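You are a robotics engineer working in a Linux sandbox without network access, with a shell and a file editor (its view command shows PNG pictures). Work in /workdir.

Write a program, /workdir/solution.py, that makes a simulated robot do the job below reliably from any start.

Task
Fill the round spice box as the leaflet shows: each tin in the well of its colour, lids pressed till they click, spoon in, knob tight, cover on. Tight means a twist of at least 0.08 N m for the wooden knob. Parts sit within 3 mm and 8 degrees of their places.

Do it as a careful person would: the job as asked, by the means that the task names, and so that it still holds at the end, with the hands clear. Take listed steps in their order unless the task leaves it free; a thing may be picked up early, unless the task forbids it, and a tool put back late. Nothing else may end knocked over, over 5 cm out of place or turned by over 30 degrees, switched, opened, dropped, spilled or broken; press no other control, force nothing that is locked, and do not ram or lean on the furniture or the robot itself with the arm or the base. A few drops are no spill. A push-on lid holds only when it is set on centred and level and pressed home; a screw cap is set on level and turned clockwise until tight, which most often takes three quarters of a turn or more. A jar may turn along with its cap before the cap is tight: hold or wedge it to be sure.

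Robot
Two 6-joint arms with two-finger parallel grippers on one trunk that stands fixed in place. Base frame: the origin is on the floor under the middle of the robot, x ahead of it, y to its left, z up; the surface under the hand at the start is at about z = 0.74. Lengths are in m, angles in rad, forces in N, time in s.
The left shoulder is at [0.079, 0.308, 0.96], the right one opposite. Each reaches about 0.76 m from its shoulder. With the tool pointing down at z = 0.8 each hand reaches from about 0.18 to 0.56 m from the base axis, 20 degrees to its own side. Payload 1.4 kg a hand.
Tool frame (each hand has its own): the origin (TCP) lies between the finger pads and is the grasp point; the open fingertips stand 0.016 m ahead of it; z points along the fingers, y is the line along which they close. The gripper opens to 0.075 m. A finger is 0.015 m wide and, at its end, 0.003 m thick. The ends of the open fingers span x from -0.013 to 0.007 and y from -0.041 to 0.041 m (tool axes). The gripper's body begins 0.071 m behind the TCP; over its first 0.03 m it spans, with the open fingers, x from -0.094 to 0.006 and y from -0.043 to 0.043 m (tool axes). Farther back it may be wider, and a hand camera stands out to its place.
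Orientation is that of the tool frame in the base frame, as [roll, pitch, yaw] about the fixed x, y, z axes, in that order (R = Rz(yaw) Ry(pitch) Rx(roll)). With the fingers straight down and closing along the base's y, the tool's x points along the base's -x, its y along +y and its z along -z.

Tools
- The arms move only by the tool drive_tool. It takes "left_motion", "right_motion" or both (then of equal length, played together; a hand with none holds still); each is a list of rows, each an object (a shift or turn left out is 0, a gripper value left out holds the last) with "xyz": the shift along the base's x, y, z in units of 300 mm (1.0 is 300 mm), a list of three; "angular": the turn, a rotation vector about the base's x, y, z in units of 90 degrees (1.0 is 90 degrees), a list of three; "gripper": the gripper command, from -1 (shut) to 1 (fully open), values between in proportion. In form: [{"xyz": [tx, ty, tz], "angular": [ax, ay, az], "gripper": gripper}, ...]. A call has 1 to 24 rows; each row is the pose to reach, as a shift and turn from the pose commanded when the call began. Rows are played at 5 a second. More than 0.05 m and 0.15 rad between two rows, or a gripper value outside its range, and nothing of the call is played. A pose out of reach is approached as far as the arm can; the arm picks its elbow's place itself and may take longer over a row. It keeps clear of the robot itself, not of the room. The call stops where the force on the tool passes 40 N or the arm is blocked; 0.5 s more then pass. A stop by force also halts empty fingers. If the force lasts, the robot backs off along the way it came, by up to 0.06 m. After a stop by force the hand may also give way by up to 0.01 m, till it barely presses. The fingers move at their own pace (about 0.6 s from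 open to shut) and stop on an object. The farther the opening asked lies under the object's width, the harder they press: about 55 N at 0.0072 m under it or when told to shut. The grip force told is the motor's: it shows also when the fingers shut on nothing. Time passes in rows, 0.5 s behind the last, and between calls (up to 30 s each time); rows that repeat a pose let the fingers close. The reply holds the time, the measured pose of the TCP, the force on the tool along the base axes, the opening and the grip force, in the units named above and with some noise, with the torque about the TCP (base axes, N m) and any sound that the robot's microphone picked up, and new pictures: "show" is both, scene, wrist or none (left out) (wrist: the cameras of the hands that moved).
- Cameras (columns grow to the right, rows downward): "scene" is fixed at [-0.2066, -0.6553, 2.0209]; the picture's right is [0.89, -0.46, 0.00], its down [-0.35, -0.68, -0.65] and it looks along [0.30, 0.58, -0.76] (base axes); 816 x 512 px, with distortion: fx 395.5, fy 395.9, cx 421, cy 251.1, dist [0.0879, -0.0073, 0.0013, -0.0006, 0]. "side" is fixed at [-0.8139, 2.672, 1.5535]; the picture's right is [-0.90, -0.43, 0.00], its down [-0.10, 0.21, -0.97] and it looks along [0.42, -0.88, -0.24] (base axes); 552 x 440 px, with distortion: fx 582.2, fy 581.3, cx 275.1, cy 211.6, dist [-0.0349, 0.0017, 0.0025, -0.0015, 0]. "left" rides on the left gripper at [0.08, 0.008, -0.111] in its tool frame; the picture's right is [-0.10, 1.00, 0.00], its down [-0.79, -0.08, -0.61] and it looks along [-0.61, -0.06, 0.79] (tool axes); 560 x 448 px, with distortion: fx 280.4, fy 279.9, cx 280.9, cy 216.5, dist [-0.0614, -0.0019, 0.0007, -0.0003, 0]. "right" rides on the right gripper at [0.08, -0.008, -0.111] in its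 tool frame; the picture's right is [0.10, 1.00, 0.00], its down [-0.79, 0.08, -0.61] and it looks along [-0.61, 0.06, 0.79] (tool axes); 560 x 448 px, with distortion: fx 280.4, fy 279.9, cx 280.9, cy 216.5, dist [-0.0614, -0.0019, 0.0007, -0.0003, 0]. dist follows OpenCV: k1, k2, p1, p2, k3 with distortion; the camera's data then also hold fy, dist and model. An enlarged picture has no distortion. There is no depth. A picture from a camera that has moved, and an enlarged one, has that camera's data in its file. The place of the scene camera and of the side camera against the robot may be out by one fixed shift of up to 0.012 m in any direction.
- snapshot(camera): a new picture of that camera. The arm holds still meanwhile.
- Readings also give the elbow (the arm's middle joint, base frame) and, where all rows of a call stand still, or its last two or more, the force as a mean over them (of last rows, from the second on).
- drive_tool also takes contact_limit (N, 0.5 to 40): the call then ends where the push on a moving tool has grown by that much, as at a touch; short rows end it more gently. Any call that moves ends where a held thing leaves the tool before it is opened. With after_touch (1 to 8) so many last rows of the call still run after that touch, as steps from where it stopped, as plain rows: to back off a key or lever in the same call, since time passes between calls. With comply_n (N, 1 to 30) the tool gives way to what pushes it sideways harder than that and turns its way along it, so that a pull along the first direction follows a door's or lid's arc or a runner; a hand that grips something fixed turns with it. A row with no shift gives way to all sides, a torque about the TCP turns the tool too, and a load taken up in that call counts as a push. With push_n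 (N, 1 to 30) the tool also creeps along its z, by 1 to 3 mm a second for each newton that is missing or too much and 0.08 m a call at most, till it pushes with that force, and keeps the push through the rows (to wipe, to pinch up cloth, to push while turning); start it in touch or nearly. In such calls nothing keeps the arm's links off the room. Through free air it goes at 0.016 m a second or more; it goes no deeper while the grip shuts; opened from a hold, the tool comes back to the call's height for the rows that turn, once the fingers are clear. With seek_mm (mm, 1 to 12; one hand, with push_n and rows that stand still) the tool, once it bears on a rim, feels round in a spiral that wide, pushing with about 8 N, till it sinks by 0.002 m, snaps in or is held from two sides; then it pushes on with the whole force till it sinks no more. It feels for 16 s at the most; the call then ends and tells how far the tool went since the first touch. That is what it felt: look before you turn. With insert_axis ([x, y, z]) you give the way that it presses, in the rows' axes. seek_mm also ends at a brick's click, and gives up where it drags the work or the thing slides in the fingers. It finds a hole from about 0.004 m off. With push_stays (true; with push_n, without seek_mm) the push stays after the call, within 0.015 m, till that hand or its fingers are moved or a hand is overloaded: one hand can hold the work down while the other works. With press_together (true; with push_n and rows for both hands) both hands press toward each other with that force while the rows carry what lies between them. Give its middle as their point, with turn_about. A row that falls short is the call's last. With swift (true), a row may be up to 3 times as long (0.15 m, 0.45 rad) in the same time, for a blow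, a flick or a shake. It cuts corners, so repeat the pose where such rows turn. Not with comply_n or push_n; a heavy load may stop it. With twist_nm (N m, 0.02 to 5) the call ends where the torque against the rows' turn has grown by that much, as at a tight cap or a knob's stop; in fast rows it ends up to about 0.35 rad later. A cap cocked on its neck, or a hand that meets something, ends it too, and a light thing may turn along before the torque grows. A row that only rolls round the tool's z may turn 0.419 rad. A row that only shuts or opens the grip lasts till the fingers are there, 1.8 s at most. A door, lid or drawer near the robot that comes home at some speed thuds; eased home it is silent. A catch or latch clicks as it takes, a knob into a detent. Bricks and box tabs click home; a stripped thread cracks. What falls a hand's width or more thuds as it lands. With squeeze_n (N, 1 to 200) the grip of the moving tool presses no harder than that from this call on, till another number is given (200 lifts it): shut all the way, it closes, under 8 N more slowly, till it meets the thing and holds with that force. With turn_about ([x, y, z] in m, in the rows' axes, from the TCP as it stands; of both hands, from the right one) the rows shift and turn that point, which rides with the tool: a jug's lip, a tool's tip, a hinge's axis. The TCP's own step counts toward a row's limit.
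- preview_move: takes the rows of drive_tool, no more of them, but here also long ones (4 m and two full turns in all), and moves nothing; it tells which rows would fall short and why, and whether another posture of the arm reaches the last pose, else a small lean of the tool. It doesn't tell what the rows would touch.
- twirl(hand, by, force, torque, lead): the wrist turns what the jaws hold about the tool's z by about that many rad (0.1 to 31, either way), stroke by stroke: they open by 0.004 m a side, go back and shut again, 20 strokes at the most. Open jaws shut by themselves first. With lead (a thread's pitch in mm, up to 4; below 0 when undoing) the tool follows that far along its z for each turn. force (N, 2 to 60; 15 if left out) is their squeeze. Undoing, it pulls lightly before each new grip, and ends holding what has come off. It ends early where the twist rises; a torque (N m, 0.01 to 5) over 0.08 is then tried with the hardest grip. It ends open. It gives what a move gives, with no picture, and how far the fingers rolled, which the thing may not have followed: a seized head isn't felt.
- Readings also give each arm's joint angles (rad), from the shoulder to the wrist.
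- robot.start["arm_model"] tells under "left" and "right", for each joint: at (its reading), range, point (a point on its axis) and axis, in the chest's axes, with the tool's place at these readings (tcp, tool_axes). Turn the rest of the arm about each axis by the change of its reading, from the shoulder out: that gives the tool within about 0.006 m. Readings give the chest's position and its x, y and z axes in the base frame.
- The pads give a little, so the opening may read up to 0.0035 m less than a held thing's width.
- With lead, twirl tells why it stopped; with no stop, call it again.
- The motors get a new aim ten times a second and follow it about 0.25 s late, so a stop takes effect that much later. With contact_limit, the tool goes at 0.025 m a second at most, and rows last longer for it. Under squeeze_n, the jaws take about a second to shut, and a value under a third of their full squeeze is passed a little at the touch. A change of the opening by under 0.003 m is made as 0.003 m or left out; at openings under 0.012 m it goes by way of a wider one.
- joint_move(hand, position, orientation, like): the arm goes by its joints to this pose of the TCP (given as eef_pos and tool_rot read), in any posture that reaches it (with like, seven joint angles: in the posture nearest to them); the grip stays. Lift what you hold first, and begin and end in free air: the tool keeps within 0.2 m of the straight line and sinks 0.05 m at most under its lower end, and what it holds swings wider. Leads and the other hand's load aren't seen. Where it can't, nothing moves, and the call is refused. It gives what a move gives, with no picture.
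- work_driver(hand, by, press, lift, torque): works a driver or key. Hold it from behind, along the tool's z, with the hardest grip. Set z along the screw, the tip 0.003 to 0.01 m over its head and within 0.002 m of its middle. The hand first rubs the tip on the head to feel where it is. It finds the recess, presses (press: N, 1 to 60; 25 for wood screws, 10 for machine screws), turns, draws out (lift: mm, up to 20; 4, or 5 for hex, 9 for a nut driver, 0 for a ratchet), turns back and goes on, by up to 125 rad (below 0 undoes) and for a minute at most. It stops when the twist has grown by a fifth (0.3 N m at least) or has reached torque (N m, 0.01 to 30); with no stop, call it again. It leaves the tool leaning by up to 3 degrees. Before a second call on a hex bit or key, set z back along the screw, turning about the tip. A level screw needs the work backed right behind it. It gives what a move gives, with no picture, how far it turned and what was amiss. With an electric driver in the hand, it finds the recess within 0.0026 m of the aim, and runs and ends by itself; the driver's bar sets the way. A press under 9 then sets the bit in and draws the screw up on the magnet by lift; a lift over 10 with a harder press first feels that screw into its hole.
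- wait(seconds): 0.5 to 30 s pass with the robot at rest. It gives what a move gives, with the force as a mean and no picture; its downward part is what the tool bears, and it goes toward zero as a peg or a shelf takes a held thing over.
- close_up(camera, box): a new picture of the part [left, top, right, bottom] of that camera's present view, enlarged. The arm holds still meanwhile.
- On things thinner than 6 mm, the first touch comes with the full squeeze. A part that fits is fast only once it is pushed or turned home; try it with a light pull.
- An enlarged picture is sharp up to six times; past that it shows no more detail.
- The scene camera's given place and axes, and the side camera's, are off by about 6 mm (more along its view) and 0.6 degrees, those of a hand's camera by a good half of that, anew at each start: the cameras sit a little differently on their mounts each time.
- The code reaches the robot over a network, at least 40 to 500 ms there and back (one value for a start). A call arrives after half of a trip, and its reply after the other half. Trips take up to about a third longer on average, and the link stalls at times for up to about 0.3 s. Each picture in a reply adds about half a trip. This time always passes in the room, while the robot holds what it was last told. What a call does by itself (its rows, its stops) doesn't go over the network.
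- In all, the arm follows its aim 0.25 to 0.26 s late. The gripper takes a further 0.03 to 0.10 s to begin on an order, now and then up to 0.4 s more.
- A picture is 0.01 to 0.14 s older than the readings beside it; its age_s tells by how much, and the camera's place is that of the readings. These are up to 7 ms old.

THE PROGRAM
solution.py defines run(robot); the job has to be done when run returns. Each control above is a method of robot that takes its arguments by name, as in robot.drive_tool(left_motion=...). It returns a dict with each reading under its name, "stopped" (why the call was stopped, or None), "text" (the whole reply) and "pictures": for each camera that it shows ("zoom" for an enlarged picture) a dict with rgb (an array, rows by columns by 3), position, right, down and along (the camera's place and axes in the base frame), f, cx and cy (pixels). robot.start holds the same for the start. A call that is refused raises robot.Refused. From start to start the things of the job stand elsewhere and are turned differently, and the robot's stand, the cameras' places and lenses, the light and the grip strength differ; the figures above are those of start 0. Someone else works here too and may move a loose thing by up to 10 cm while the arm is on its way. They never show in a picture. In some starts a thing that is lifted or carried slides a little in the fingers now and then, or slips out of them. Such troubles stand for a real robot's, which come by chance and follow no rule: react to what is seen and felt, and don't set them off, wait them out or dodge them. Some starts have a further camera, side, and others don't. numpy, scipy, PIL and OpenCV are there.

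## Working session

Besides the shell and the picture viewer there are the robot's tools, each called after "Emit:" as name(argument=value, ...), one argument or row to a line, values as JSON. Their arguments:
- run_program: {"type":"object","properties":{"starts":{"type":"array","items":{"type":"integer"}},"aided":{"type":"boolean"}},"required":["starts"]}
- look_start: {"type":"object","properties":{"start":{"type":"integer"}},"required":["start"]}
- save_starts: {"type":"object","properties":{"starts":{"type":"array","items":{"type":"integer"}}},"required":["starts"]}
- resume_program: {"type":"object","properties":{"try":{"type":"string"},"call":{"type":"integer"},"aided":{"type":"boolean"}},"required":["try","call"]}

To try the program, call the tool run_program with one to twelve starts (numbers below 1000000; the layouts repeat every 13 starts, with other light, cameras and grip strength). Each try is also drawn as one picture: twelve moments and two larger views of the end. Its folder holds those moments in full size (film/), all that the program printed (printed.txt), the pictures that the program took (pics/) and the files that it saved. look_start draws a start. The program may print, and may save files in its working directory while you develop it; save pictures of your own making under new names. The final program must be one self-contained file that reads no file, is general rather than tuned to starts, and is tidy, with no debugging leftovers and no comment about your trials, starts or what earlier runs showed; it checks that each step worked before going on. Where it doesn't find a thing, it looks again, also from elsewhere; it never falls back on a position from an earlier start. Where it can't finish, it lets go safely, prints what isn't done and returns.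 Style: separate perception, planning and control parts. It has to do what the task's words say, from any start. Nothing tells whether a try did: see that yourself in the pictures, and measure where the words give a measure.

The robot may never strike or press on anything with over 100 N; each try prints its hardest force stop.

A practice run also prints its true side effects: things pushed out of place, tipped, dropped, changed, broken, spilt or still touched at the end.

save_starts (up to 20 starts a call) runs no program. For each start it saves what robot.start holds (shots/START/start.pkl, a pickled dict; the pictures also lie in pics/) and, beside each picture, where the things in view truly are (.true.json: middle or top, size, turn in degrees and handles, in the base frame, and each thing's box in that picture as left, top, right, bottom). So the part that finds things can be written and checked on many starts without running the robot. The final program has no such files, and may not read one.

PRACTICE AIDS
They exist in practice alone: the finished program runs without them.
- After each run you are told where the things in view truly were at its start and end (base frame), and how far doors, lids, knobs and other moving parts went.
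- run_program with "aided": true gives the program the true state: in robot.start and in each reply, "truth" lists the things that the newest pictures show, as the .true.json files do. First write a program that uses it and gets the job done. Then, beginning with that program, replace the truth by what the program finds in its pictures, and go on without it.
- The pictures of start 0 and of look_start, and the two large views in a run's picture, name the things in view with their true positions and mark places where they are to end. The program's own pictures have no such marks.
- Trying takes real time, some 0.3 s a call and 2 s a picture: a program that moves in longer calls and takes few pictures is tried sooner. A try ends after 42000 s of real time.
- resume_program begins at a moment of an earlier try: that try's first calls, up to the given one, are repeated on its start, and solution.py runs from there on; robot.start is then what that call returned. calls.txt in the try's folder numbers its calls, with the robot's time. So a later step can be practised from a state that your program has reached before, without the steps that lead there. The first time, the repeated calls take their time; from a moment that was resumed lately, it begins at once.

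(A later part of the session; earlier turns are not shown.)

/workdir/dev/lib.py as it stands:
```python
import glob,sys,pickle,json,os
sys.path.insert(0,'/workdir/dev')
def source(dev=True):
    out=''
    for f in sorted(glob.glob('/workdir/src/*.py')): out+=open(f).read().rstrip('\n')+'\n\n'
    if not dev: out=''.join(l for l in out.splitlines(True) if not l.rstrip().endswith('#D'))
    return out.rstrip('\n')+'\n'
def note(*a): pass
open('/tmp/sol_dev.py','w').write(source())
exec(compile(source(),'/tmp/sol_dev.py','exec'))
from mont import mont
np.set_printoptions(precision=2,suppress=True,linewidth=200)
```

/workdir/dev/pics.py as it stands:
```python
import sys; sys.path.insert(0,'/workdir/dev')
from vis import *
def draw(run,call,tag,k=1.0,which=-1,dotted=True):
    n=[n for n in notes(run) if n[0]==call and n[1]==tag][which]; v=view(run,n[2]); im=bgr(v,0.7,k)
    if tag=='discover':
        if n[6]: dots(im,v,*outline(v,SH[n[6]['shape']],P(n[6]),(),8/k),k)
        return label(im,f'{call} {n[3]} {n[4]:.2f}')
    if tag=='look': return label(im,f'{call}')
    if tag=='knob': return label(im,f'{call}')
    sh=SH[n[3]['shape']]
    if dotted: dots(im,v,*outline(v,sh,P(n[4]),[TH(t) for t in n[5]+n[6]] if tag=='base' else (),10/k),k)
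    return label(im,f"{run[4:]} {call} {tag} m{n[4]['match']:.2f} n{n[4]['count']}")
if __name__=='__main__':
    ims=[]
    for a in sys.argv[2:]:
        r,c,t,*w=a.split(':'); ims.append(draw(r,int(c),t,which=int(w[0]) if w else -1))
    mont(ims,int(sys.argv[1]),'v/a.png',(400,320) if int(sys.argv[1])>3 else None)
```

```bash
cd /workdir && cat src/00_head.py src/20_fit.py
```

```text
"""Fill the round spice box: tins, lids, spoon, knob, cover.

The file has four parts.  Geometry holds the known shapes of the parts and of the robot.
Perception finds those shapes in the hand cameras' pictures.  Planning chooses hands, grasps
and paths.  Control moves the soft arms, and does and checks each step of the job.
"""
import math
from collections import Counter
from contextlib import suppress
from dataclasses import dataclass
from functools import cache, cached_property, partial
from itertools import islice, product
from typing import NamedTuple

import cv2
import numpy as np
from scipy.optimize import least_squares, linear_sum_assignment
from scipy.spatial import ConvexHull
from scipy.spatial.transform import Rotation

MM = 0.001
DEG = np.pi / 180
UP = np.array([0.0, 0.0, 1.0])


# ======================================================================================
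# Geometry
# ======================================================================================

def turn(vector):
    """Rotation matrix of a rotation vector."""
    return cv2.Rodrigues(np.array(vector, float))[0]


def turn_of(matrix):
    """Rotation vector of a rotation matrix."""
    return Rotation.from_matrix(matrix).as_rotvec()


def turn_between(a, b):
    """Shortest rotation vector that takes the unit vector a to b."""
    axis = np.cross(a, b)
    return axis / max(np.linalg.norm(axis), 1e-12) * np.arctan2(np.linalg.norm(axis), a @ b)


def wrap(angle):
    return (angle + np.pi) % (2 * np.pi) - np.pi


def heading(vector):
    return np.arctan2(vector[1], vector[0])


def level(angle):
    """Horizontal unit vector of that heading."""
    return np.array([np.cos(angle), np.sin(angle), 0.0])


def apart(a, b):
    """Horizontal distance."""
    return np.hypot(a[0] - b[0], a[1] - b[1])


class Pose:
    """A rigid frame with origin p and axes R."""

    def __init__(self, p=(0.0, 0.0, 0.0), R=np.eye(3)):
        self.p, self.R = np.array(p, float), np.array(R, float)

    def __matmul__(self, other):
        return Pose(self.p + self.R @ other.p, self.R @ other.R)

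    def inverse(self):
        return Pose(-self.p @ self.R, self.R.T)

    def place(self, points):
        return np.asarray(points) @ self.R.T + self.p

    def local(self, points):
        return (np.asarray(points) - self.p) @ self.R

    def moved(self, shift, rotation=(0.0, 0.0, 0.0)):
        """Shifted, and turned about its own origin."""
        return Pose(self.p + shift, turn(rotation) @ self.R)

    def raised(self, height):
        return Pose(self.p + height * UP, self.R)

    def toward(self, other, share):
        return self.moved(share * (other.p - self.p), share * turn_of(other.R @ self.R.T))

    @property
    def axis(self):
        return self.R[:, 2]

    @property
    def lean(self):
        return np.arccos(np.clip(self.R[2, 2], -1, 1))

    @property
    def yaw(self):
        return heading(self.R[:, 0])


# ======================================================================================
# Perception
# ======================================================================================

class View:
    """A picture, with the pose of its camera (x right, y down, z along)."""

    def __init__(self, picture, pose, tool=None, width=OPEN):
        self.picture, self.pose, self.tool, self.width = picture, pose, tool, width
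        self.rgb = picture["rgb"]
        self.focal = np.array([picture["f"], picture.get("fy", picture["f"])])
        self.centre = np.array([picture["cx"], picture["cy"]])
        self.lens = np.array(picture.get("dist", np.zeros(5)), float)
        self.size = np.array(self.rgb.shape[1::-1])
        self.blurred = {}

    def pixels(self, points):
        seen = self.pose.local(points).astype(np.asarray(points).dtype)
        depth = np.maximum(seen[..., 2], 1e-3)
        x, y = seen[..., 0] / depth, seen[..., 1] / depth
        if self.lens.any():
            k1, k2, p1, p2, _ = self.lens.tolist()
            r2 = np.minimum(x * x + y * y, 2.5)
            gain = 1 + r2 * (k1 + k2 * r2) + 2 * p1 * y + 2 * p2 * x
            x, y = x * gain + p2 * r2, y * gain + p1 * r2
        (fx, fy), (cx, cy) = self.focal.tolist(), self.centre.tolist()
        return np.stack([x * fx + cx, y * fy + cy], -1)

    def inside(self, points, border=4):
        pixels = self.pixels(points)
        return np.all((pixels > border) & (pixels < self.size - 1 - border), -1)

    def scale(self, point):
        """Pixels per metre at that point."""
        return self.focal[0] / max(self.pose.local(point)[2], 0.03)

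    def shows(self, points, others=()):
        """Which points are in the picture, and hidden neither by the robot nor by others."""
        shown = self.inside(points)
        if others and shown.any():
            tubes = np.vstack([thing.tubes(thing.shape.solids) for thing in others])
            shown[shown] = ~behind_tubes(points[shown], self.pose.p, tubes, 0.0)
        if self.tool is not None and shown.any():
            shown[shown] = ~behind_hulls(self.tool.local(points[shown]), self.tool.local(self.pose.p),
                                         gripper_hulls(round(self.width, 3)))
            shown &= ~behind_hulls(points, self.pose.p, [STAND], -10 * MM)
        return shown

    def rays(self, pixels):
        optics = np.array([[self.focal[0], 0, self.centre[0]], [0, self.focal[1], self.centre[1]],
                           [0, 0, 1]])
        flat = cv2.undistortPoints(np.reshape(pixels, (-1, 1, 2)).astype(float), optics, self.lens)
        return np.c_[flat[:, 0], np.ones(len(flat))] @ self.pose.R.T

    @cached_property
    def gripper_mask(self):
        """The pixels that show the gripper."""
        columns, rows = self.size // 4
        pixels = np.stack(np.meshgrid(np.arange(columns), np.arange(rows)), -1) * 4 + 1.5
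        eye = self.tool.local(self.pose.p)
        hidden = behind_hulls(eye + self.rays(pixels) @ self.tool.R, eye,
                              gripper_hulls(round(self.width, 3)), 1.2 * MM)
        return cv2.resize(hidden.reshape(rows, columns).astype(np.uint8), tuple(self.size)) > 0

    def colours(self, points):
        return sample(cv2.GaussianBlur(self.rgb, (0, 0), 1.0), self.pixels(points)[None])[0] + 1.0

    @cached_property
    def warmth(self):
        """How far from white each pixel is; not a number on the gripper."""
        smooth = cv2.GaussianBlur(self.rgb.astype(np.float32), (0, 0), 1.0)
        return np.where(self.gripper_mask, np.nan, 1 - smooth.min(2) / (smooth.max(2) + 20))

    def probe(self, image, points):
        """An image's values at rows of points; not a number outside the picture."""
        pixels = self.pixels(points).astype(np.float32)
        return cv2.remap(image, pixels, None, cv2.INTER_NEAREST, borderValue=np.nan)

    @cached_property
    def tone(self):
        """The picture on a scale where the grain is about even."""
        return cv2.GaussianBlur(16 * np.sqrt(self.rgb.astype(np.float32) + 4), (0, 0), 0.8)

    @cached_property
    def slopes(self):
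        smooth = cv2.GaussianBlur(self.tone, (0, 0), 0.6)
        gx, gy = (cv2.Sobel(smooth, -1, *order, scale=1 / 8) for order in ((1, 0), (0, 1)))
        return (gx * gx - gy * gy).sum(2), 2 * (gx * gy).sum(2)

    @cached_property
    def grain(self):
        """The slope of tone that a plain surface shows."""
        return max(0.3, float(np.sqrt(np.percentile(np.hypot(*self.slopes), 40))))

    def edge_map(self, blur):
        """Edges of even strength, as harmonics of their direction, blurred by so many pixels."""
        if not self.blurred:
            power = np.hypot(*self.slopes) + 1e-9
            weight = power / (cv2.dilate(power, np.ones((5, 5))) + (2.5 * self.grain) ** 2)
            if self.tool is not None:
                weight *= ~self.gripper_mask
            self.blurred[0] = weight[..., None] * harmonics(*(s / power for s in self.slopes))
        if blur not in self.blurred:
            self.blurred[blur] = cv2.GaussianBlur(self.blurred[0], (0, 0), blur) * math.hypot(1, blur)
        return self.blurred[blur]


def harmonics(cos2, sin2):
    return np.stack([cos2, sin2, 0.8 * (cos2 * cos2 - sin2 * sin2), 1.6 * cos2 * sin2], -1)


def sample(image, pixels):
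    return cv2.remap(image, np.asarray(pixels, np.float32), None, cv2.INTER_LINEAR)


def behind_tubes(points, eye, tubes, slack):
    """Which points are hidden from the eye by upright tubes, these made thinner by slack."""
    ray = (eye - points)[:, None]
    start = points[:, None, :2] - tubes[:, :2]
    rise = np.where(np.abs(ray[..., 2]) < 1e-9, 1e-9, ray[..., 2])
    ends = [(z - points[:, 2:]) / rise for z in (tubes[:, 4] + slack, tubes[:, 5] - slack)]
    run = (ray[..., :2] ** 2).sum(-1) + 1e-12
    nearest = -(start * ray[..., :2]).sum(-1) / run
    miss = (start ** 2).sum(-1) - nearest ** 2 * run
    outer = np.sqrt(np.maximum((tubes[:, 3] - slack) ** 2 - miss, 0) / run)
    inner = np.sqrt(np.maximum((tubes[:, 2] + slack) ** 2 * (tubes[:, 2] > 0) - miss, 0) / run)
    enter = np.maximum(np.maximum(np.minimum(*ends), nearest - outer), 0)
    leave = np.minimum(np.minimum(np.maximum(*ends), nearest + outer), 1)
    return ((enter < leave) & ((enter < nearest - inner) | (leave > nearest + inner))).any(1)


def behind_hulls(points, eye, hulls, margin=0.7 * MM):
    """Which points are hidden from the eye by convex bodies, these grown by the margin."""
    hidden = np.zeros(len(points), bool)
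    for planes in hulls:
        rate = (eye - points) @ planes[:, :3].T + 1e-12
        crossing = (margin - planes[:, 3] - points @ planes[:, :3].T) / rate
        hidden |= (np.where(rate < 0, crossing, 0).max(1).clip(0)
                   < np.where(rate > 0, crossing, 1).min(1))
    return hidden


def outline(view, shape, pose, others=(), pitch=6):
    """The edges of a shape that the view shows: points so many pixels apart, and directions."""
    eye = pose.local(view.pose.p)
    points, along = shape.edges(eye, pitch / view.scale(pose.p))
    keep = ~behind_tubes(points, eye, shape.solids, 0.35 * MM)
    points, along = pose.place(points[keep]), along[keep] @ pose.R.T
    keep = view.shows(points, others)
    return points[keep], along[keep]


def edge_normals(view, points, along):
    step = view.pixels(points + 1e-4 * along) - view.pixels(points)
    step /= np.linalg.norm(step, axis=1, keepdims=True) + 1e-12
    return np.c_[step[:, 1], -step[:, 0]]


def support(view, placings, normals, blur, all_round=False):
    """How well each placing (a set of points) of an outline lies on the picture's edges.  If all round,
    edges along the outline's main direction are not enough."""
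    wanted = harmonics(normals[:, 0] ** 2 - normals[:, 1] ** 2, 2 * normals[:, 0] * normals[:, 1])
    found = sample(view.edge_map(blur), view.pixels(placings.astype(np.float32)))
    weights = [wanted / len(wanted)]
    if all_round:
        across = wanted[:, :2] @ wanted[:, :2].mean(0) < 0
        weights.append(1.6 * wanted * across[:, None] / max(across.sum(), 1))
    return (found.reshape(len(found), -1) @ np.float32(weights).reshape(len(weights), -1).T).min(1)


def nearest_edges(view, points, normals, span):
    """How far along its normal each point is from an edge (pixels), and how clear that edge is."""
    steps = np.arange(-span - 1.5, span + 1.6, 0.5)
    across = view.pixels(points)[:, None] + steps[:, None] * normals[:, None]
    beside = np.c_[-normals[:, 1], normals[:, 0]][:, None]
    profile = sum(sample(view.tone, across + k * beside) for k in (-3, -1.5, 0, 1.5, 3)) / 5
    slope = np.linalg.norm(profile[:, 3:-1] - profile[:, 1:-3], axis=2)
    before, here, after = slope[:, :-2], slope[:, 1:-1], slope[:, 2:]
    place = steps[3:-3] + 0.25 * (before - after) / np.minimum(before - 2 * here + after, -1e-6)
    clear = ((here >= before) & (here > after)) * here ** 2 / (here ** 2 + (2 * view.grain) ** 2)
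    best = np.arange(len(points)), np.argmax(clear / (1 + (steps[3:-3] / span) ** 2), 1)
    return np.clip(place[best], -span, span), clear[best]


def leeway(shift, rotation=0.0, axes=np.eye(3)):
    """How far a pose may be off (one standard deviation) along and about the given axes."""
    spread = np.zeros((6, 6))
    spread[:3, :3], spread[3:, 3:] = axes * shift, axes * rotation
    return spread


@dataclass
class Fit:
    pose: Pose
    match: float = 0.0      # share of the outline that lies on edges
    count: int = 0          # points of the outline that are in view

    @property
    def weight(self):
        return self.match * self.count ** 0.3


def fit_outline(view, edges_at, guess, spread, pivot):
    """The pose near the guess whose outline, edges_at(pose), best fits the picture."""
    random = np.random.default_rng(0)

    def posed(u):
        step = spread @ u
        return Pose(pivot + step[:3] + turn(step[3:]) @ (guess.p - pivot), turn(step[3:]) @ guess.R)

    def linear(u):
        """The outline at u, its normals, and how its points move with u in space and in pixels."""
        points, along = edges_at(posed(u))
        if len(points) < 12:
            raise Unseen
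        normals = edge_normals(view, points, along)
        lever = points - pivot - spread[:3] @ u
        moves = spread[:3].T[:, None] + np.cross(spread[3:].T[:, None], lever)
        rates = ((view.pixels(points + 0.01 * moves) - view.pixels(points)) * normals).sum(-1).T
        return points, normals, moves, 100 * rates

    def search(blurs):
        """A cloud of unlike poses, narrowed down on ever sharper edge maps."""
        best, cloud = np.zeros(6), None
        for blur in blurs:
            points, normals, moves, rates = linear(best)
            strength, modes = np.linalg.eigh(rates.T @ rates / len(rates))
            if cloud is None and math.sqrt(strength[-1]) < blur / 2 and blur > 1:
                continue
            some = random.permutation(len(points))[:200]
            stride = modes / np.sqrt(strength / (0.8 * blur) ** 2 + 3)
            for grain in (0.8 * blur, 0.5 * blur):
                if cloud is None:
                    trial = 1.4 * random.normal(size=(2500, 6))
                else:
                    trial = np.vstack([cloud, np.repeat(cloud, 14, 0)
                                       + random.normal(size=(14 * len(cloud), 6)) @ stride.T])
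                placings = points[some] + np.tensordot(trial - best, moves[:, some], 1)
                score = support(view, placings, normals[some], blur) - 0.004 * (trial ** 2).sum(1)
                trial = trial[np.argsort(-score)[:1000]]
                cells = np.round(trial @ modes * np.sqrt(np.abs(strength)) / grain)
                cloud = trial[np.sort(np.unique(cells, axis=0, return_index=True)[1])[:50]]
            best = cloud[0]
        return best

    def refine(u):
        for span in (3, 2, 1.5):
            points, normals, _, rates = linear(u)
            offset, clear = nearest_edges(view, points, normals, span)
            step = np.zeros(6)
            for width in (span, 0.6 * span, 0.9):
                weight = clear / (1 + ((offset - rates @ step) / width) ** 2) ** 2
                normal = rates.T @ (rates * weight[:, None]) + np.eye(6)
                step = np.linalg.solve(normal, rates.T @ (weight * offset) - u)
            u = u + step
        return Fit(posed(u), np.mean(clear * (np.abs(offset - rates @ step) < 1.0)), len(points))

    fits = [Fit(guess)]
    for blurs in (8, 4, 2, 1), (2, 1), ():
        with suppress(Unseen):
            fits.append(refine(search(blurs)))
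    return max(fits, key=lambda fit: fit.weight)


class Unseen(Exception):
    """Too little of an outline is in view."""


def without_spin(spread, axis):
    return np.vstack([spread[:3], spread[3:] - np.outer(axis, axis @ spread[3:])])


def fit_shape(view, shape, guess, spread, others=()):
    if not shape.has_yaw:
        spread = without_spin(spread, guess.axis)
    return fit_outline(view, lambda pose: outline(view, shape, pose, others), guess, spread,
                       guess.place(shape.height / 2 * UP))


def fit_assembly(view, base, parts, guess, spread, others=()):
    """Fits a base as one body with the parts that are fitted to it."""
    members = [Thing(thing.shape, guess @ base.pose.inverse() @ thing.pose) for thing in (base, *parts)]
    pieces = [outline(view, thing.shape, thing.pose, [*others, *(set(members) - {thing})])
              for thing in members]
    points, along = (np.vstack(piece) for piece in zip(*pieces))
    points, along = guess.local(points), along @ guess.R
    if not base.shape.has_yaw:
        spread = without_spin(spread, guess.axis)
    return fit_outline(view, lambda pose: (pose.place(points), along @ pose.R.T), guess, spread,
                       guess.place(base.shape.height * UP))


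def fit_fingers(view, width):
    """Where the open fingers are, in a view whose own frame is the tool's."""
    points, along = [], []
    for a, b in zip(FINGER_OUTLINE, FINGER_OUTLINE[1:]):
        length = np.linalg.norm(b - a)
        shares = np.linspace(0.15, 0.85, 4 + int(length / (1.5 * MM)))[:, None]
        for mirror in ((1, 1, 1), (1, -1, 1)):
            points.append((a + shares * (b - a) + (0, width / 2, 0)) * mirror)
            along.append(np.tile((b - a) / length * mirror, (len(shares), 1)))
    points, along = np.vstack(points), np.vstack(along)
    return fit_outline(view, lambda pose: (pose.place(points), along), Pose(),
                       leeway(3.5 * MM, 0.15 * DEG), np.zeros(3))
```

```bash
cd /workdir && cat src/22_find.py; python dev/log.py 035_start176 400 480 plan,inspect,gripped,held,base,dipped,rim,trouble
```

```text
SEARCHED = np.array([[0.12, -0.8], [0.92, 0.8]])   # corners of the part of the counter in reach
SURE = 0.62                                         # the match from which a fit is believed
SPICES = {"turmeric": (150, 100, 22), "chili": (130, 42, 28), "salt": (150, 128, 108),
          "mint": (48, 68, 33), "cumin": (145, 66, 20), "mustard": (48, 39, 30),
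          "coriander": (48, 64, 88)}


def grid(low, high, pitch, z=0.0):
    x, y = np.meshgrid(*(np.arange(a + pitch / 2, b, pitch) for a, b in zip(low, high)))
    return np.c_[x.ravel(), y.ravel(), np.full(x.size, z)]


def disc(radius, pitch, z):
    points = grid((-radius, -radius), (radius, radius), pitch, z)
    return points[np.hypot(*points[:, :2].T) < radius]


PLACES = np.array([place for place in grid(*SEARCHED, 0.03, COUNTER) if place[0] > 0.18
                   and min(apart(place, base) for base in ARM_BASE.values()) < 0.75])


def clarity(view):
    """How surely the view shows a part at each of the places."""
    part = np.array([0.027 * level(k * np.pi / 3) + k % 2 * 0.04 * UP for k in range(6)])
    shown = view.shows((PLACES[:, None] + part).reshape(-1, 3)).reshape(len(PLACES), -1).all(1)
    return shown * np.interp(np.linalg.norm(PLACES - view.pose.p, axis=1), (0.4, 0.7), (0.75, 0))


def rests(shape, fallen):
    """The poses in which a part may rest at the origin of the counter: upright, or else fallen over.
    A fallen tin may also stand on something."""
    place = (COUNTER + 3 * MM) * UP
    if not fallen:
        return [shape.resting(place)]
    return ([pose for lean in shape.leans[1:] for pose in shape.restings(place, lean)]
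            + [shape.resting(place + 36 * MM * UP)] * (shape is TIN))


def scan(view, shape, poses, blur=1, area=SEARCHED):
    """Where the view may show that shape in one of the poses, shifted over an area of the counter.
    Gives (score, pose), best first."""
    tile = 0.08
    places, scores, kinds = [], [], []
    for centre, rest in product(grid(*area, tile), poses):
        pose = rest.moved(centre)
        scale = view.scale(pose.p)
        if not 400 < scale < 2500 or not view.inside(pose.p, -0.7 * tile * scale):
            continue
        eye = pose.local(view.pose.p)
        points, along = shape.edges(eye, max(3 / scale, shape.radius / 6))
        keep = ~behind_tubes(points, eye, shape.solids, 0.35 * MM)
        points, along = pose.place(points[keep]), along[keep] @ pose.R.T
        shifts = grid((-tile / 2,) * 2, (tile / 2,) * 2, min(4 * MM * blur, 1.7 * blur / scale))
        places.append(centre + shifts)
        scores.append(support(view, points + shifts[:, None], edge_normals(view, points, along), blur,
                              all_round=True))
        kinds += [rest] * len(shifts)
    found = []
    if places:
        places, scores = np.vstack(places), np.concatenate(scores)
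        while len(found) < 14 and scores.max() > 0:
            best = scores.argmax()
            found.append((scores[best], kinds[best].moved(places[best])))
            scores[apart(places.T, places[best]) < max(shape.radius, 0.02)] = 0
    return found


def right_way_round(view, pose, others):
    """The pose of a lying tin, turned end for end if need be: its base is plain and its mouth is not.
    None if the view shows neither."""
    eye, flipped = pose.local(view.pose.p) - TIN.height / 2 * UP, pose @ Pose(TIN.height * UP, DOWN)
    facing, averted = (pose, flipped) if eye[2] > 0 else (flipped, pose)
    end = facing.place(disc(20 * MM, MM, TIN.height))
    shown = view.shows(end, others)
    if abs(eye[2]) < 0.35 * np.linalg.norm(eye) or shown.mean() < 0.7:
        return None
    slopes = np.sqrt(view.probe(np.hypot(*view.slopes), end[None, shown]))
    return facing if np.percentile(slopes, 95) > 3.8 * view.grain else averted


def fit_loose(view, shape, pose, others, shift=6 * MM, askew=False):
    """Fits a part that rests near the pose.  A lid may lie askew, and a toppled tin either way round."""
    askew = askew or shape is LID or np.sin(pose.lean) > 0.1
    pose = fit_shape(view, shape, pose, leeway(shift, (7 if askew else 1) * DEG), others).pose
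    if shape is TIN and pose.lean > 60 * DEG:
        pose = right_way_round(view, pose, others) or pose
    return fit_shape(view, shape, pose, leeway(1.5 * MM, 1.5 * DEG), others)


def fit_nearest(view, thing, searches, others):
    """Fits a part by ever wider searches, each a guess and its leeway, until a fit is good.  A later
    one has to be clearly better, for it is easily drawn to the bolder edges of something else."""
    best = Fit(thing.pose)
    for guess, spread in searches:
        if best.match < 0.7:
            fit = fit_shape(view, thing.shape, guess, spread, others)
            fit = fit_shape(view, thing.shape, fit.pose, spread / 3, others)
            best = fit if fit.match > 1.15 * best.match else best
    return best


def fit_held(views, thing, others):
    """Fits a part between the fingers, where it may have slid or swung, in the last of the views."""
    if thing.shape is SPOON:
        return fit_held_spoon(views, views[-1].tool.inverse() @ thing.pose)
    spread = leeway(np.array([2, 1, 2]) * MM, np.array([1, 4, 1]) * DEG, views[-1].tool.R)
    return fit_nearest(views[-1], thing, [(thing.pose, k * spread) for k in (0.3, 1, 2.5)], others)


def fit_held_spoon(views, in_hand):
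    """The spoon is slim and faint, so only its swing about the pinch is fitted, to all views at once."""
    swings, scores = grid((-4, -10), (4, 10), 0.2) * DEG, []
    for view in views:
        points, along = outline(view, SPOON_END, view.tool @ in_hand, pitch=3)
        if len(points) < 12:
            return Fit(views[-1].tool @ in_hand)
        placings = points + np.cross(swings[:, None] @ view.tool.R.T, points - view.tool.place(PINCH))
        scores.append(support(view, placings, edge_normals(view, points, along), 1, all_round=True))
    best = np.argmax(np.sum(scores, 0) - np.sum((swings / (20 * DEG)) ** 2, 1))
    return Fit(views[-1].tool @ Pose(PINCH, turn(swings[best])) @ Pose(-PINCH) @ in_hand,
               min(1.0, np.mean(scores, 0)[best] / 0.6))


def fit_seated(view, thing, depth, others):
    """Fits a part in its seat of that depth, or stuck on its way in.  The spoon is too loose to stick."""
    if thing.shape is SPOON:
        return fit_shape(view, SPOON, thing.pose, leeway(0.4 * MM, np.array([0.7, 0.7, 3]) * DEG), others)
    searches = [(thing.pose.raised(share * depth), leeway(size * MM, 1.5 * size * DEG))
                for share, size in ((0, 0.7), (0, 2), (0.5, 4), (1, 4))]
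    return fit_nearest(view, thing, searches, others)


def sits(fit, seat):
    return (fit.match > 0.53 and np.linalg.norm(fit.pose.p - seat.p) < 2.8 * MM
            and fit.pose.axis @ seat.axis > np.cos(5 * DEG))


def believable(view, shape, fit, others):
    """Whether a fit shows most of a part, with edges all round, in a pose in which it can rest."""
    if fit.count <= max(40, 0.6 * len(outline(View(view.picture, view.pose), shape, fit.pose)[0])):
        return False
    if shape is TIN and fit.pose.lean > 60 * DEG and right_way_round(view, fit.pose, others) is None:
        return False
    points, along = outline(view, shape, fit.pose, others)
    evenly = np.unique(view.pixels(points) // 6, axis=0, return_index=True)[1]
    points, normals = points[evenly], edge_normals(view, points, along)[evenly]
    offset, clear = nearest_edges(view, points, normals, 1.5)
    note("believe", shape, fit, np.mean(clear * (np.abs(offset) < 1)), support(view, points[None], normals, 1, all_round=True)[0])  #D
    needed = 0.72 if shape is TIN and fit.pose.lean > 10 * DEG else 0.53    # side-on, it is like any corner
    return (np.abs(shape.leans - fit.pose.lean).min() < {TIN: 45, LID: 35}.get(shape, 15) * DEG
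            and np.mean(clear * (np.abs(offset) < 1)) > needed
            and support(view, points[None], normals, 1, all_round=True) > 0.5)


def identify(view, guess, others, askew):
    """The part that the view shows where one is guessed: that one, or another of about its size."""
    guesses, ray = [guess], guess.middle - view.pose.p
    for shape, lean in (TIN, 0), (HOLDER, 0), (KNOB, 0), (KNOB, np.pi), (LID, 0):
        middle = view.pose.p + ray * (COUNTER + 3 * MM + shape.height / 2 - view.pose.p[2]) / ray[2]
        if guess.shape is not COVER and (shape is not guess.shape or abs(guess.pose.lean - lean) > DEG):
            guesses.append(Thing(shape, shape.resting(middle - shape.height / 2 * UP, lean)))
    best_match, best = SURE, None
    for thing in guesses:
        fit = fit_loose(view, thing.shape, thing.pose, others, askew=askew and thing.shape is TIN)
        if fit.match > best_match and believable(view, thing.shape, fit, others):
            best_match, best = fit.match, Thing(thing.shape, fit.pose)
    if best is not None and best.shape is TIN:
        best.colour = tin_colour(view, best.pose, others)
    return best if best is None or best.shape is not TIN or best.colour is not None else None


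def tin_colour(view, pose, others):
    """The colour of a tin's wall near the rim, above its label."""
    wall = np.array([radius * MM * level(angle) + z * MM * UP for radius in (23, 25.2)
                     for z in (35, 37, 39) for angle in np.linspace(0, 2 * np.pi, 40)])
    wall = pose.place(wall[~behind_tubes(wall, pose.local(view.pose.p), TIN.solids, 0.0)])
    wall = wall[view.shows(wall, others)]
    return np.median(view.colours(wall), 0) if len(wall) > 30 else None


def well_colours(views):
    """The colour of each well's floor, from views given with the box's pose in them."""
    floor = disc(21 * MM, 3 * MM, 0.8 * MM)
    samples = [[np.full(3, 128.0)] for _ in WELL_SEATS]
    for view, pose in views:
        for found, seat in zip(samples, WELL_SEATS):
            points = (pose @ seat).place(floor)
            found.extend(view.colours(points)[view.shows(points, [Thing(BOX, pose)])])
    return [np.median(found, 0) for found in samples]


def colour_gaps(colours, others):
    """Squared differences between colours, mostly by hue."""
    def traits(rgb):
        total = np.sum(rgb, 1, keepdims=True)
        return np.c_[np.diff(rgb, axis=1) / total, 0.08 * np.log(total)]

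    return ((traits(np.array(colours))[:, None] - traits(np.array(others))) ** 2).sum(2)


def name_colours(colours):
    """A different spice for each colour."""
    return [list(SPICES)[k] for k in
            linear_sum_assignment(colour_gaps(colours, list(SPICES.values())))[1]]


def roughness(views, places):
    """How strong the edges are that the views show round each place; infinite if none shows it."""
    rings = np.array([radius * level(angle) for radius in (0.012, 0.024, 0.036)
                      for angle in np.linspace(0, 2 * np.pi, 12, endpoint=False)])
    spread = np.array([np.ptp(view.probe(view.warmth, places[:, None] + rings), axis=1)
                       for view in views])
    return np.ma.median(np.ma.masked_invalid(spread), 0).filled(np.inf)


def spot_box(view):
    """The fit of the box, up to sixths of a turn."""
    guesses = [found for yaw in (0, 15, 30, 45)
               for found in scan(view, BOX, [Pose(COUNTER * UP, turn(yaw * DEG * UP))], 3)[:2]]
    guesses.sort(key=lambda found: -found[0])
    return max((fit_shape(view, BOX, pose, leeway(10 * MM, 3.5 * DEG)) for _, pose in guesses[:4]),
               key=lambda fit: fit.match * fit.count, default=Fit(Pose()))


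def sixths(pose):
    """The poses of the box that differ only in where the spoon's hole is."""
    return [pose @ Pose(R=turn(k * 60 * DEG * UP)) for k in range(6)]


def true_sixth(views):
    """Which of the sixths has the spoon's dark hole, from views given with the box's pose in them."""
    light = []
    for view, pose in views:
        holes = np.array([turned.place(np.r_[SPOON_HOLE, 29] * MM) for turned in sixths(pose)])
        light.append(np.where(view.shows(holes), view.colours(holes).sum(1), np.inf))
    return np.median(light, 0).argmin()


def spot_moved(view, base, parts, others):
    """The best fit of a box or cover within a hand's width of where it was.  The cover may have fallen
    onto something."""
    area = base.pose.p[:2] + [[-0.12], [0.12]]
    if base.shape is COVER:
        fits = [fit_loose(view, COVER, pose, others, 10 * MM, askew=True)
                for lean, rise in product((0, 8, 16), (3, 30, 60)) for _, pose in
                scan(view, COVER, COVER.restings((COUNTER + rise * MM) * UP, lean * DEG), 3, area)[:1]]
    else:
        fits = [fit_assembly(view, base, parts, pose.moved(0, yaw * DEG * UP), leeway(6 * MM, 3 * DEG), others)
                for _, pose in scan(view, BOX, [Pose(base.pose.p * UP, base.pose.R)], 3, area)[:2]
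                for yaw in range(-27, 28, 9)]
    return max((fit for fit in fits if fit.count > 150 and (base.shape is COVER or lies_flat(fit.pose))),
               key=lambda fit: fit.match, default=Fit(base.pose))


def lies_flat(pose):
    return pose.lean < 5 * DEG and abs(pose.p[2] - COUNTER - 4 * MM) < 16 * MM


def spot_leaflet(views, box):
    """The pose of the leaflet behind the box: an outline with white paper inside it."""
    sides = list(zip(SHEET, np.roll(SHEET, -1, 0)))
    border = np.vstack([np.linspace(a, b, 18)[1:-1] for a, b in sides])
    outward = np.repeat([(a + b) / 2 - SHEET.mean(0) for a, b in sides], 16, 0)
    outward /= np.linalg.norm(outward, axis=1, keepdims=True)
    best = Pose(box.p + (0.22, 0, 0))
    for span, pitch in (0.15, 12 * MM), (12 * MM, 3 * MM):
        places, found = grid(best.p[:2] - span, best.p[:2] + span, pitch, COUNTER), []
        for yaw in best.yaw + 3 * np.arange(-span, span, pitch):
            outer, inner = (places[:, None] + (border + way * (3 * MM + pitch / 2) * outward) @ turn(yaw * UP).T
                            for way in (1, -1))
            steps = [view.probe(view.warmth, outer) - view.probe(view.warmth, inner) for view in views]
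            score = np.nansum(np.clip(steps, -0.15, 0.15), (0, 2))
            found.append((score.max(), Pose(places[score.argmax()], turn(yaw * UP))))
        best = max(found, key=lambda item: item[0])[1]
    return best


def solve_offsets(sightings, box):
    """The offsets of each arm's joints and the turn of its camera that make all sightings agree.

    A sighting is (hand, joint readings, pose of the box in the tool frame).  Also gives the box."""
    spread = np.r_[np.tile([0.5, 0.4, 0.4, 2.2, 2.2, 2.2, 0.4, 0.4, 0.4], 2) * DEG, 0.05, 0.05, 1.0]

    def unpack(u):
        x = u * spread
        errors = {hand: (part[:6], Pose(PINCH - turn(part[6:]) @ PINCH, turn(part[6:])))
                  for hand, part in zip(ARM_BASE, (x[:9], x[9:18]))}
        return errors, Pose((*(box.p[:2] + x[18:20]), COUNTER), turn((box.yaw + x[20]) * UP))

    def misfit(u):
        errors, pose = unpack(u)
        parts = [u]
        for hand, joints, seen in sightings:
            found = forward(hand, joints + errors[hand][0]) @ errors[hand][1] @ seen
            parts += [(found.p - pose.p) / MM, turn_of(found.R @ pose.R.T) / (0.3 * DEG)]
        return np.concatenate(parts)

    return unpack(least_squares(misfit, np.zeros(21), loss="soft_l1", f_scale=2.5).x)
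400 dipped [-1.1 -0.   0.5]
406 base box m 0.64 n 2068 d [-0.4  1.3  0.9] lean [ 0.3 -0.3]
406 plan spoon [ 478.9 -368.8  743.2] right 15 None
408 inspect spoon holder m 0.85 n 90 d [-1.8  4.1  1. ] lean [-0.  -0.2]
408 inspect spoon m 0.70 n 66 d [ 0.2 -0.4 -0.2] lean [ 0.  -0.1]
410 gripped right w 3.6 pinch at [ 1.5 -1.5 53.6] q [  -9.   42.   86.   54.  -15. -101.]
413 held spoon m 1.00 n 0 d [-2.2  1.4  0.1] lean [1.3 2.2]
413 base box m 0.65 n 1891 d [-1.7  0.3 -0.7] lean [ 0.2 -0. ]
415 held spoon m 1.00 n 0 d [-0.1  0.3  0. ] lean [0.5 0.3]
415 base box m 0.67 n 1858 d [-0.2  0.9  0.6] lean [0.2 0. ]
417 held spoon m 1.00 n 0 d [-0.1  0.1  0. ] lean [0.8 1. ]
417 base box m 0.69 n 1828 d [ 0.4 -0.2 -0.6] lean [ 0.3 -0. ]
419 held spoon m 1.00 n 0 d [-1.8  9.   1.2] lean [10.6  2.6]
419 base box m 0.68 n 1838 d [-0.4  0.6 -0. ] lean [ 0.3 -0. ]
421 held spoon m 1.00 n 0 d [ 0.1 -0.1 -0. ] lean [ 3.7 -3.2]
421 base box m 0.62 n 2087 d [-0.8 -1.7 -1.8] lean [0.  0.4]
423 held spoon m 1.00 n 0 d [ 1.7 -8.7  0.1] lean [-5.9 -5. ]
423 base box m 0.62 n 2060 d [ 0.9 -1.8 -0.1] lean [0.  0.5]
425 held spoon m 1.00 n 0 d [ 0.2 -0.4 -0. ] lean [ 1.3 -2.9]
425 base box m 0.61 n 2098 d [1.3 0.7 1.8] lean [0.5 0.4]
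427 held spoon m 1.00 n 0 d [ 0.1 -0.1 -0. ] lean [ 1.6 -2.3]
427 base box m 0.56 n 2060 d [-1.2 -0.4 -2.2] lean [0.4 0.7]
429 held spoon m 1.00 n 0 d [-0.1  0.1  0. ] lean [ 1.8 -2. ]
429 base box m 0.60 n 2075 d [-0.1  0.  -0.1] lean [0.4 0.6]
431 held spoon m 1.00 n 0 d [ 0.1 -0.1 -0. ] lean [ 1.9 -2. ]
431 base box m 0.61 n 2146 d [-2.   2.9 -0.2] lean [0.3 0.5]
433 held spoon m 1.00 n 0 d [-0.1  0.1  0. ] lean [ 2.  -1.9]
433 base box m 0.61 n 2111 d [-0.5  0.8 -0.3] lean [0.3 0.5]
435 held spoon m 1.00 n 0 d [ 0.1 -0.1 -0. ] lean [ 1.9 -2. ]
435 base box m 0.60 n 2094 d [-0.4 -0.1 -0.4] lean [0.2 0.5]
437 held spoon m 1.00 n 0 d [-0.1  0.1  0. ] lean [ 1.9 -1.8]
437 base box m 0.58 n 2091 d [-0.9 -0.3 -0.6] lean [0.2 0.7]
439 held spoon m 1.00 n 0 d [ 0.1 -0.1 -0. ] lean [ 1.8 -1.8]
439 base box m 0.59 n 2093 d [-0.3 -0.4 -0. ] lean [0.  0.7]
441 held spoon m 1.00 n 0 d [ 0.1 -0.1 -0. ] lean [ 1.8 -1.9]
441 base box m 0.60 n 2087 d [0.2 0.3 0.2] lean [0.2 0.7]
441 trouble the spoon could not be lined up
446 held spoon m 1.00 n 0 d [-0.3  0.   0. ] lean [0.2 1.8]
446 base box m 0.68 n 1874 d [2.1 0.3 3.6] lean [0.5 0.5]
448 held spoon m 1.00 n 0 d [-0.1  0.3  0. ] lean [-1.1  2.7]
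448 base box m 0.68 n 1783 d [ 0.9 -0.9 -1.6] lean [0.2 0.3]
450 held spoon m 1.00 n 0 d [ 0.1 -0.1 -0. ] lean [ 0.6 -0.5]
450 base box m 0.67 n 1935 d [-0.2 -0.2  2.1] lean [0.3 0.3]
452 held spoon m 1.00 n 0 d [-0.1  0.1  0. ] lean [-0.5  1.8]
452 base box m 0.72 n 1832 d [ 0.5  0.7 -0.9] lean [0.4 0.4]
454 held spoon m 1.00 n 0 d [-1.4  9.1  1.2] lean [10.6  2. ]
454 base box m 0.68 n 1879 d [-0.   0.   0.4] lean [0.5 0.3]
456 held spoon m 1.00 n 0 d [-0.1 -0.1 -0. ] lean [-0.5  1.2]
456 base box m 0.64 n 1697 d [-0.2 -0.9 -0.6] lean [0.6 0.5]
458 held spoon m 1.00 n 0 d [-0.1  0.3  0. ] lean [-0.3  1.9]
458 base box m 0.64 n 1731 d [-0.5  1.3 -0.6] lean [0.8 0.7]
460 held spoon m 1.00 n 0 d [ 0.1 -0.1 -0. ] lean [1.5 0.9]
460 base box m 0.64 n 1717 d [ 0.8 -0.4  2.3] lean [0.8 0.6]
462 held spoon m 1.00 n 0 d [-0.1  0.1  0. ] lean [0.6 0.8]
462 base box m 0.60 n 1681 d [ 0.8 -1.2 -0.6] lean [0.6 0.5]
464 held spoon m 1.00 n 0 d [0.1 0.1 0. ] lean [1.1 0.4]
464 base box m 0.62 n 1722 d [-0.6  0.5 -0.1] lean [0.7 0.5]
466 held spoon m 1.00 n 0 d [-0.1 -0.1  0. ] lean [-1.1  1.9]
466 base box m 0.63 n 1706 d [-0.4 -0.2 -0.7] lean [0.5 0.4]
468 held spoon m 1.00 n 0 d [0.1 0.1 0. ] lean [1.3 0.5]
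468 base box m 0.61 n 1757 d [0.9 1.3 1.6] lean [0.7 0.5]
470 held spoon m 1.00 n 0 d [-0.1 -0.1 -0. ] lean [1.  0.6]
470 base box m 0.60 n 1694 d [ 0.1 -1.4 -0.9] lean [0.5 0.5]
471 dipped [-2.2  4.4 21.4]
474 held spoon m 1.00 n 0 d [ 0.1 -0.1 -0. ] lean [0.7 0. ]
474 base box m 0.64 n 1733 d [-1.8 -1.4 -3.2] lean [0.5 0.9]
474 rim 4.124278326402629 [-0.3  0.6 27.6]
475 trouble no room for the right hand with the spoon
478 trouble no room for the right hand with the spoon
```

```bash
cd /workdir && cat dev/vis.py | head -70; python dev/pics.py 3 035_start176:413:held 035_start176:417:held 035_start176:419:held 035_start176:421:held 035_start176:427:held 035_start176:441:held
```

```text
from lib import *
def tool_pose(r,h): return Pose(r[h+'_eef_pos'],Rotation.from_euler('xyz',r[h+'_tool_rot']).as_matrix())
def cam_pose(p): return Pose(p['position'],Rotation.from_matrix(np.array([p['right'],p['down'],p['along']]).T).as_matrix())
def bgr(v,g=0.7,k=1): 
    im=(255*(v.rgb[:,:,::-1]/255.)**g).astype('uint8')
    return im if k==1 else cv2.resize(im,None,fx=k,fy=k,interpolation=cv2.INTER_CUBIC)
def dots(im,v,pts,al,k=1,flip=False):
    if len(pts)==0: return im
    n=edge_normals(v,pts,al); o,c=nearest_edges(v,pts,n,1.5)
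    for u,oo,cc in zip(v.pixels(pts),o,c):
        cv2.circle(im,tuple(int(round(16*((a+.5)*k-.5))) for a in u),14,(0,255,0) if abs(oo)<1 and cc>0.4 else (255,0,255),-1,cv2.LINE_AA,4)
    return im
def label(im,t,y=14): 
    cv2.putText(im,t,(4,y),0,0.45,(0,0,0),3,cv2.LINE_AA); cv2.putText(im,t,(4,y),0,0.45,(255,255,255),1,cv2.LINE_AA); return im
def notes(run): return pickle.load(open(f'/workdir/runs/{run}/notes.pkl','rb'))
def P(d): return Pose(d['p'],d['R'])
def view(run,d):
    n,c=d['view']; f=picfile(run,n,c); p=json.load(open(f+'.json')); p['rgb']=cv2.imread(f+'.png')[:,:,::-1].copy()
    v=View(p,Pose(*d['pose']),d['tool'] and Pose(*d['tool']),d['width']); v.call=d['view']; return v
def truth(k): return json.load(open(f'/workdir/shots/{k%13}/pics/000_left.true.json'))['things']

@cache
def picmap(run):
    calls=[n[0] for n in notes(run) if n[1]=='call' and n[2] in('snapshot','close_up')]
    files=sorted((f[:-4] for f in glob.glob(f'/workdir/runs/{run}/pics/*.png') if not os.path.basename(f).startswith('000')),key=lambda f:int(os.path.basename(f).split('_')[0]))
    if len(files)!=len(calls): print('picture count differs',len(files),len(calls))
    return dict(zip(calls[::-1],files[::-1]))
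def picfile(run,n,c): return f'/workdir/runs/{run}/pics/000_{c}' if n==0 else picmap(run)[n]
SH={s.name:s for s in (BOX,TIN,LID,KNOB,COVER,HOLDER,SPOON)}; SH['leaflet']=Shape('leaflet',[(0,0,0,1,0,1)],[])
def TH(d): return Thing(SH[d['shape']],P(d),d['name'],d['colour'])
def calls(run): return {n[0]:n for n in notes(run) if n[1]=='call'}
def raw(r,h):
    q=np.array(r[h+'_joint angles'])[[0,1,3,4,5,6]]; s=-1 if h=='left' else 1
    return np.array([s*q[0],q[1],q[2],q[3],s*(q[4]-np.pi/2),s*q[5]])
def aims_of(run):
    C=calls(run); cur={}; out={}
    for k in sorted(C):
        n=C[k]
        if n[2]=='joint_move': cur[n[3]['hand']]=Pose(n[3]['position'],Rotation.from_euler('xyz',n[3]['orientation']).as_matrix())
        if n[2]=='drive_tool':
            key=[x for x in n[3] if x.endswith('motion')][0]; h=key[:-7]; o=cur.get(h)
            if o is None: continue
            ps=[o.moved(np.array(r.get('xyz',[0,0,0]))*0.3,np.array(r.get('angular',[0,0,0]))*np.pi/2) for r in n[3][key]]
            out[k]=(h,inverse(h,o),np.array([inverse(h,p) for p in ps])); cur[h]=ps[-1]
    return out
def restore(run,call):
    import lib
    class U(pickle.Unpickler):
        def persistent_load(s,i): return None if i[0]=='robot' else Exception if i[0]=='refused' else getattr(lib,i[1])
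    return U(open(f'/workdir/runs/{run}/ck_{call}.pkl','rb')).load()
```

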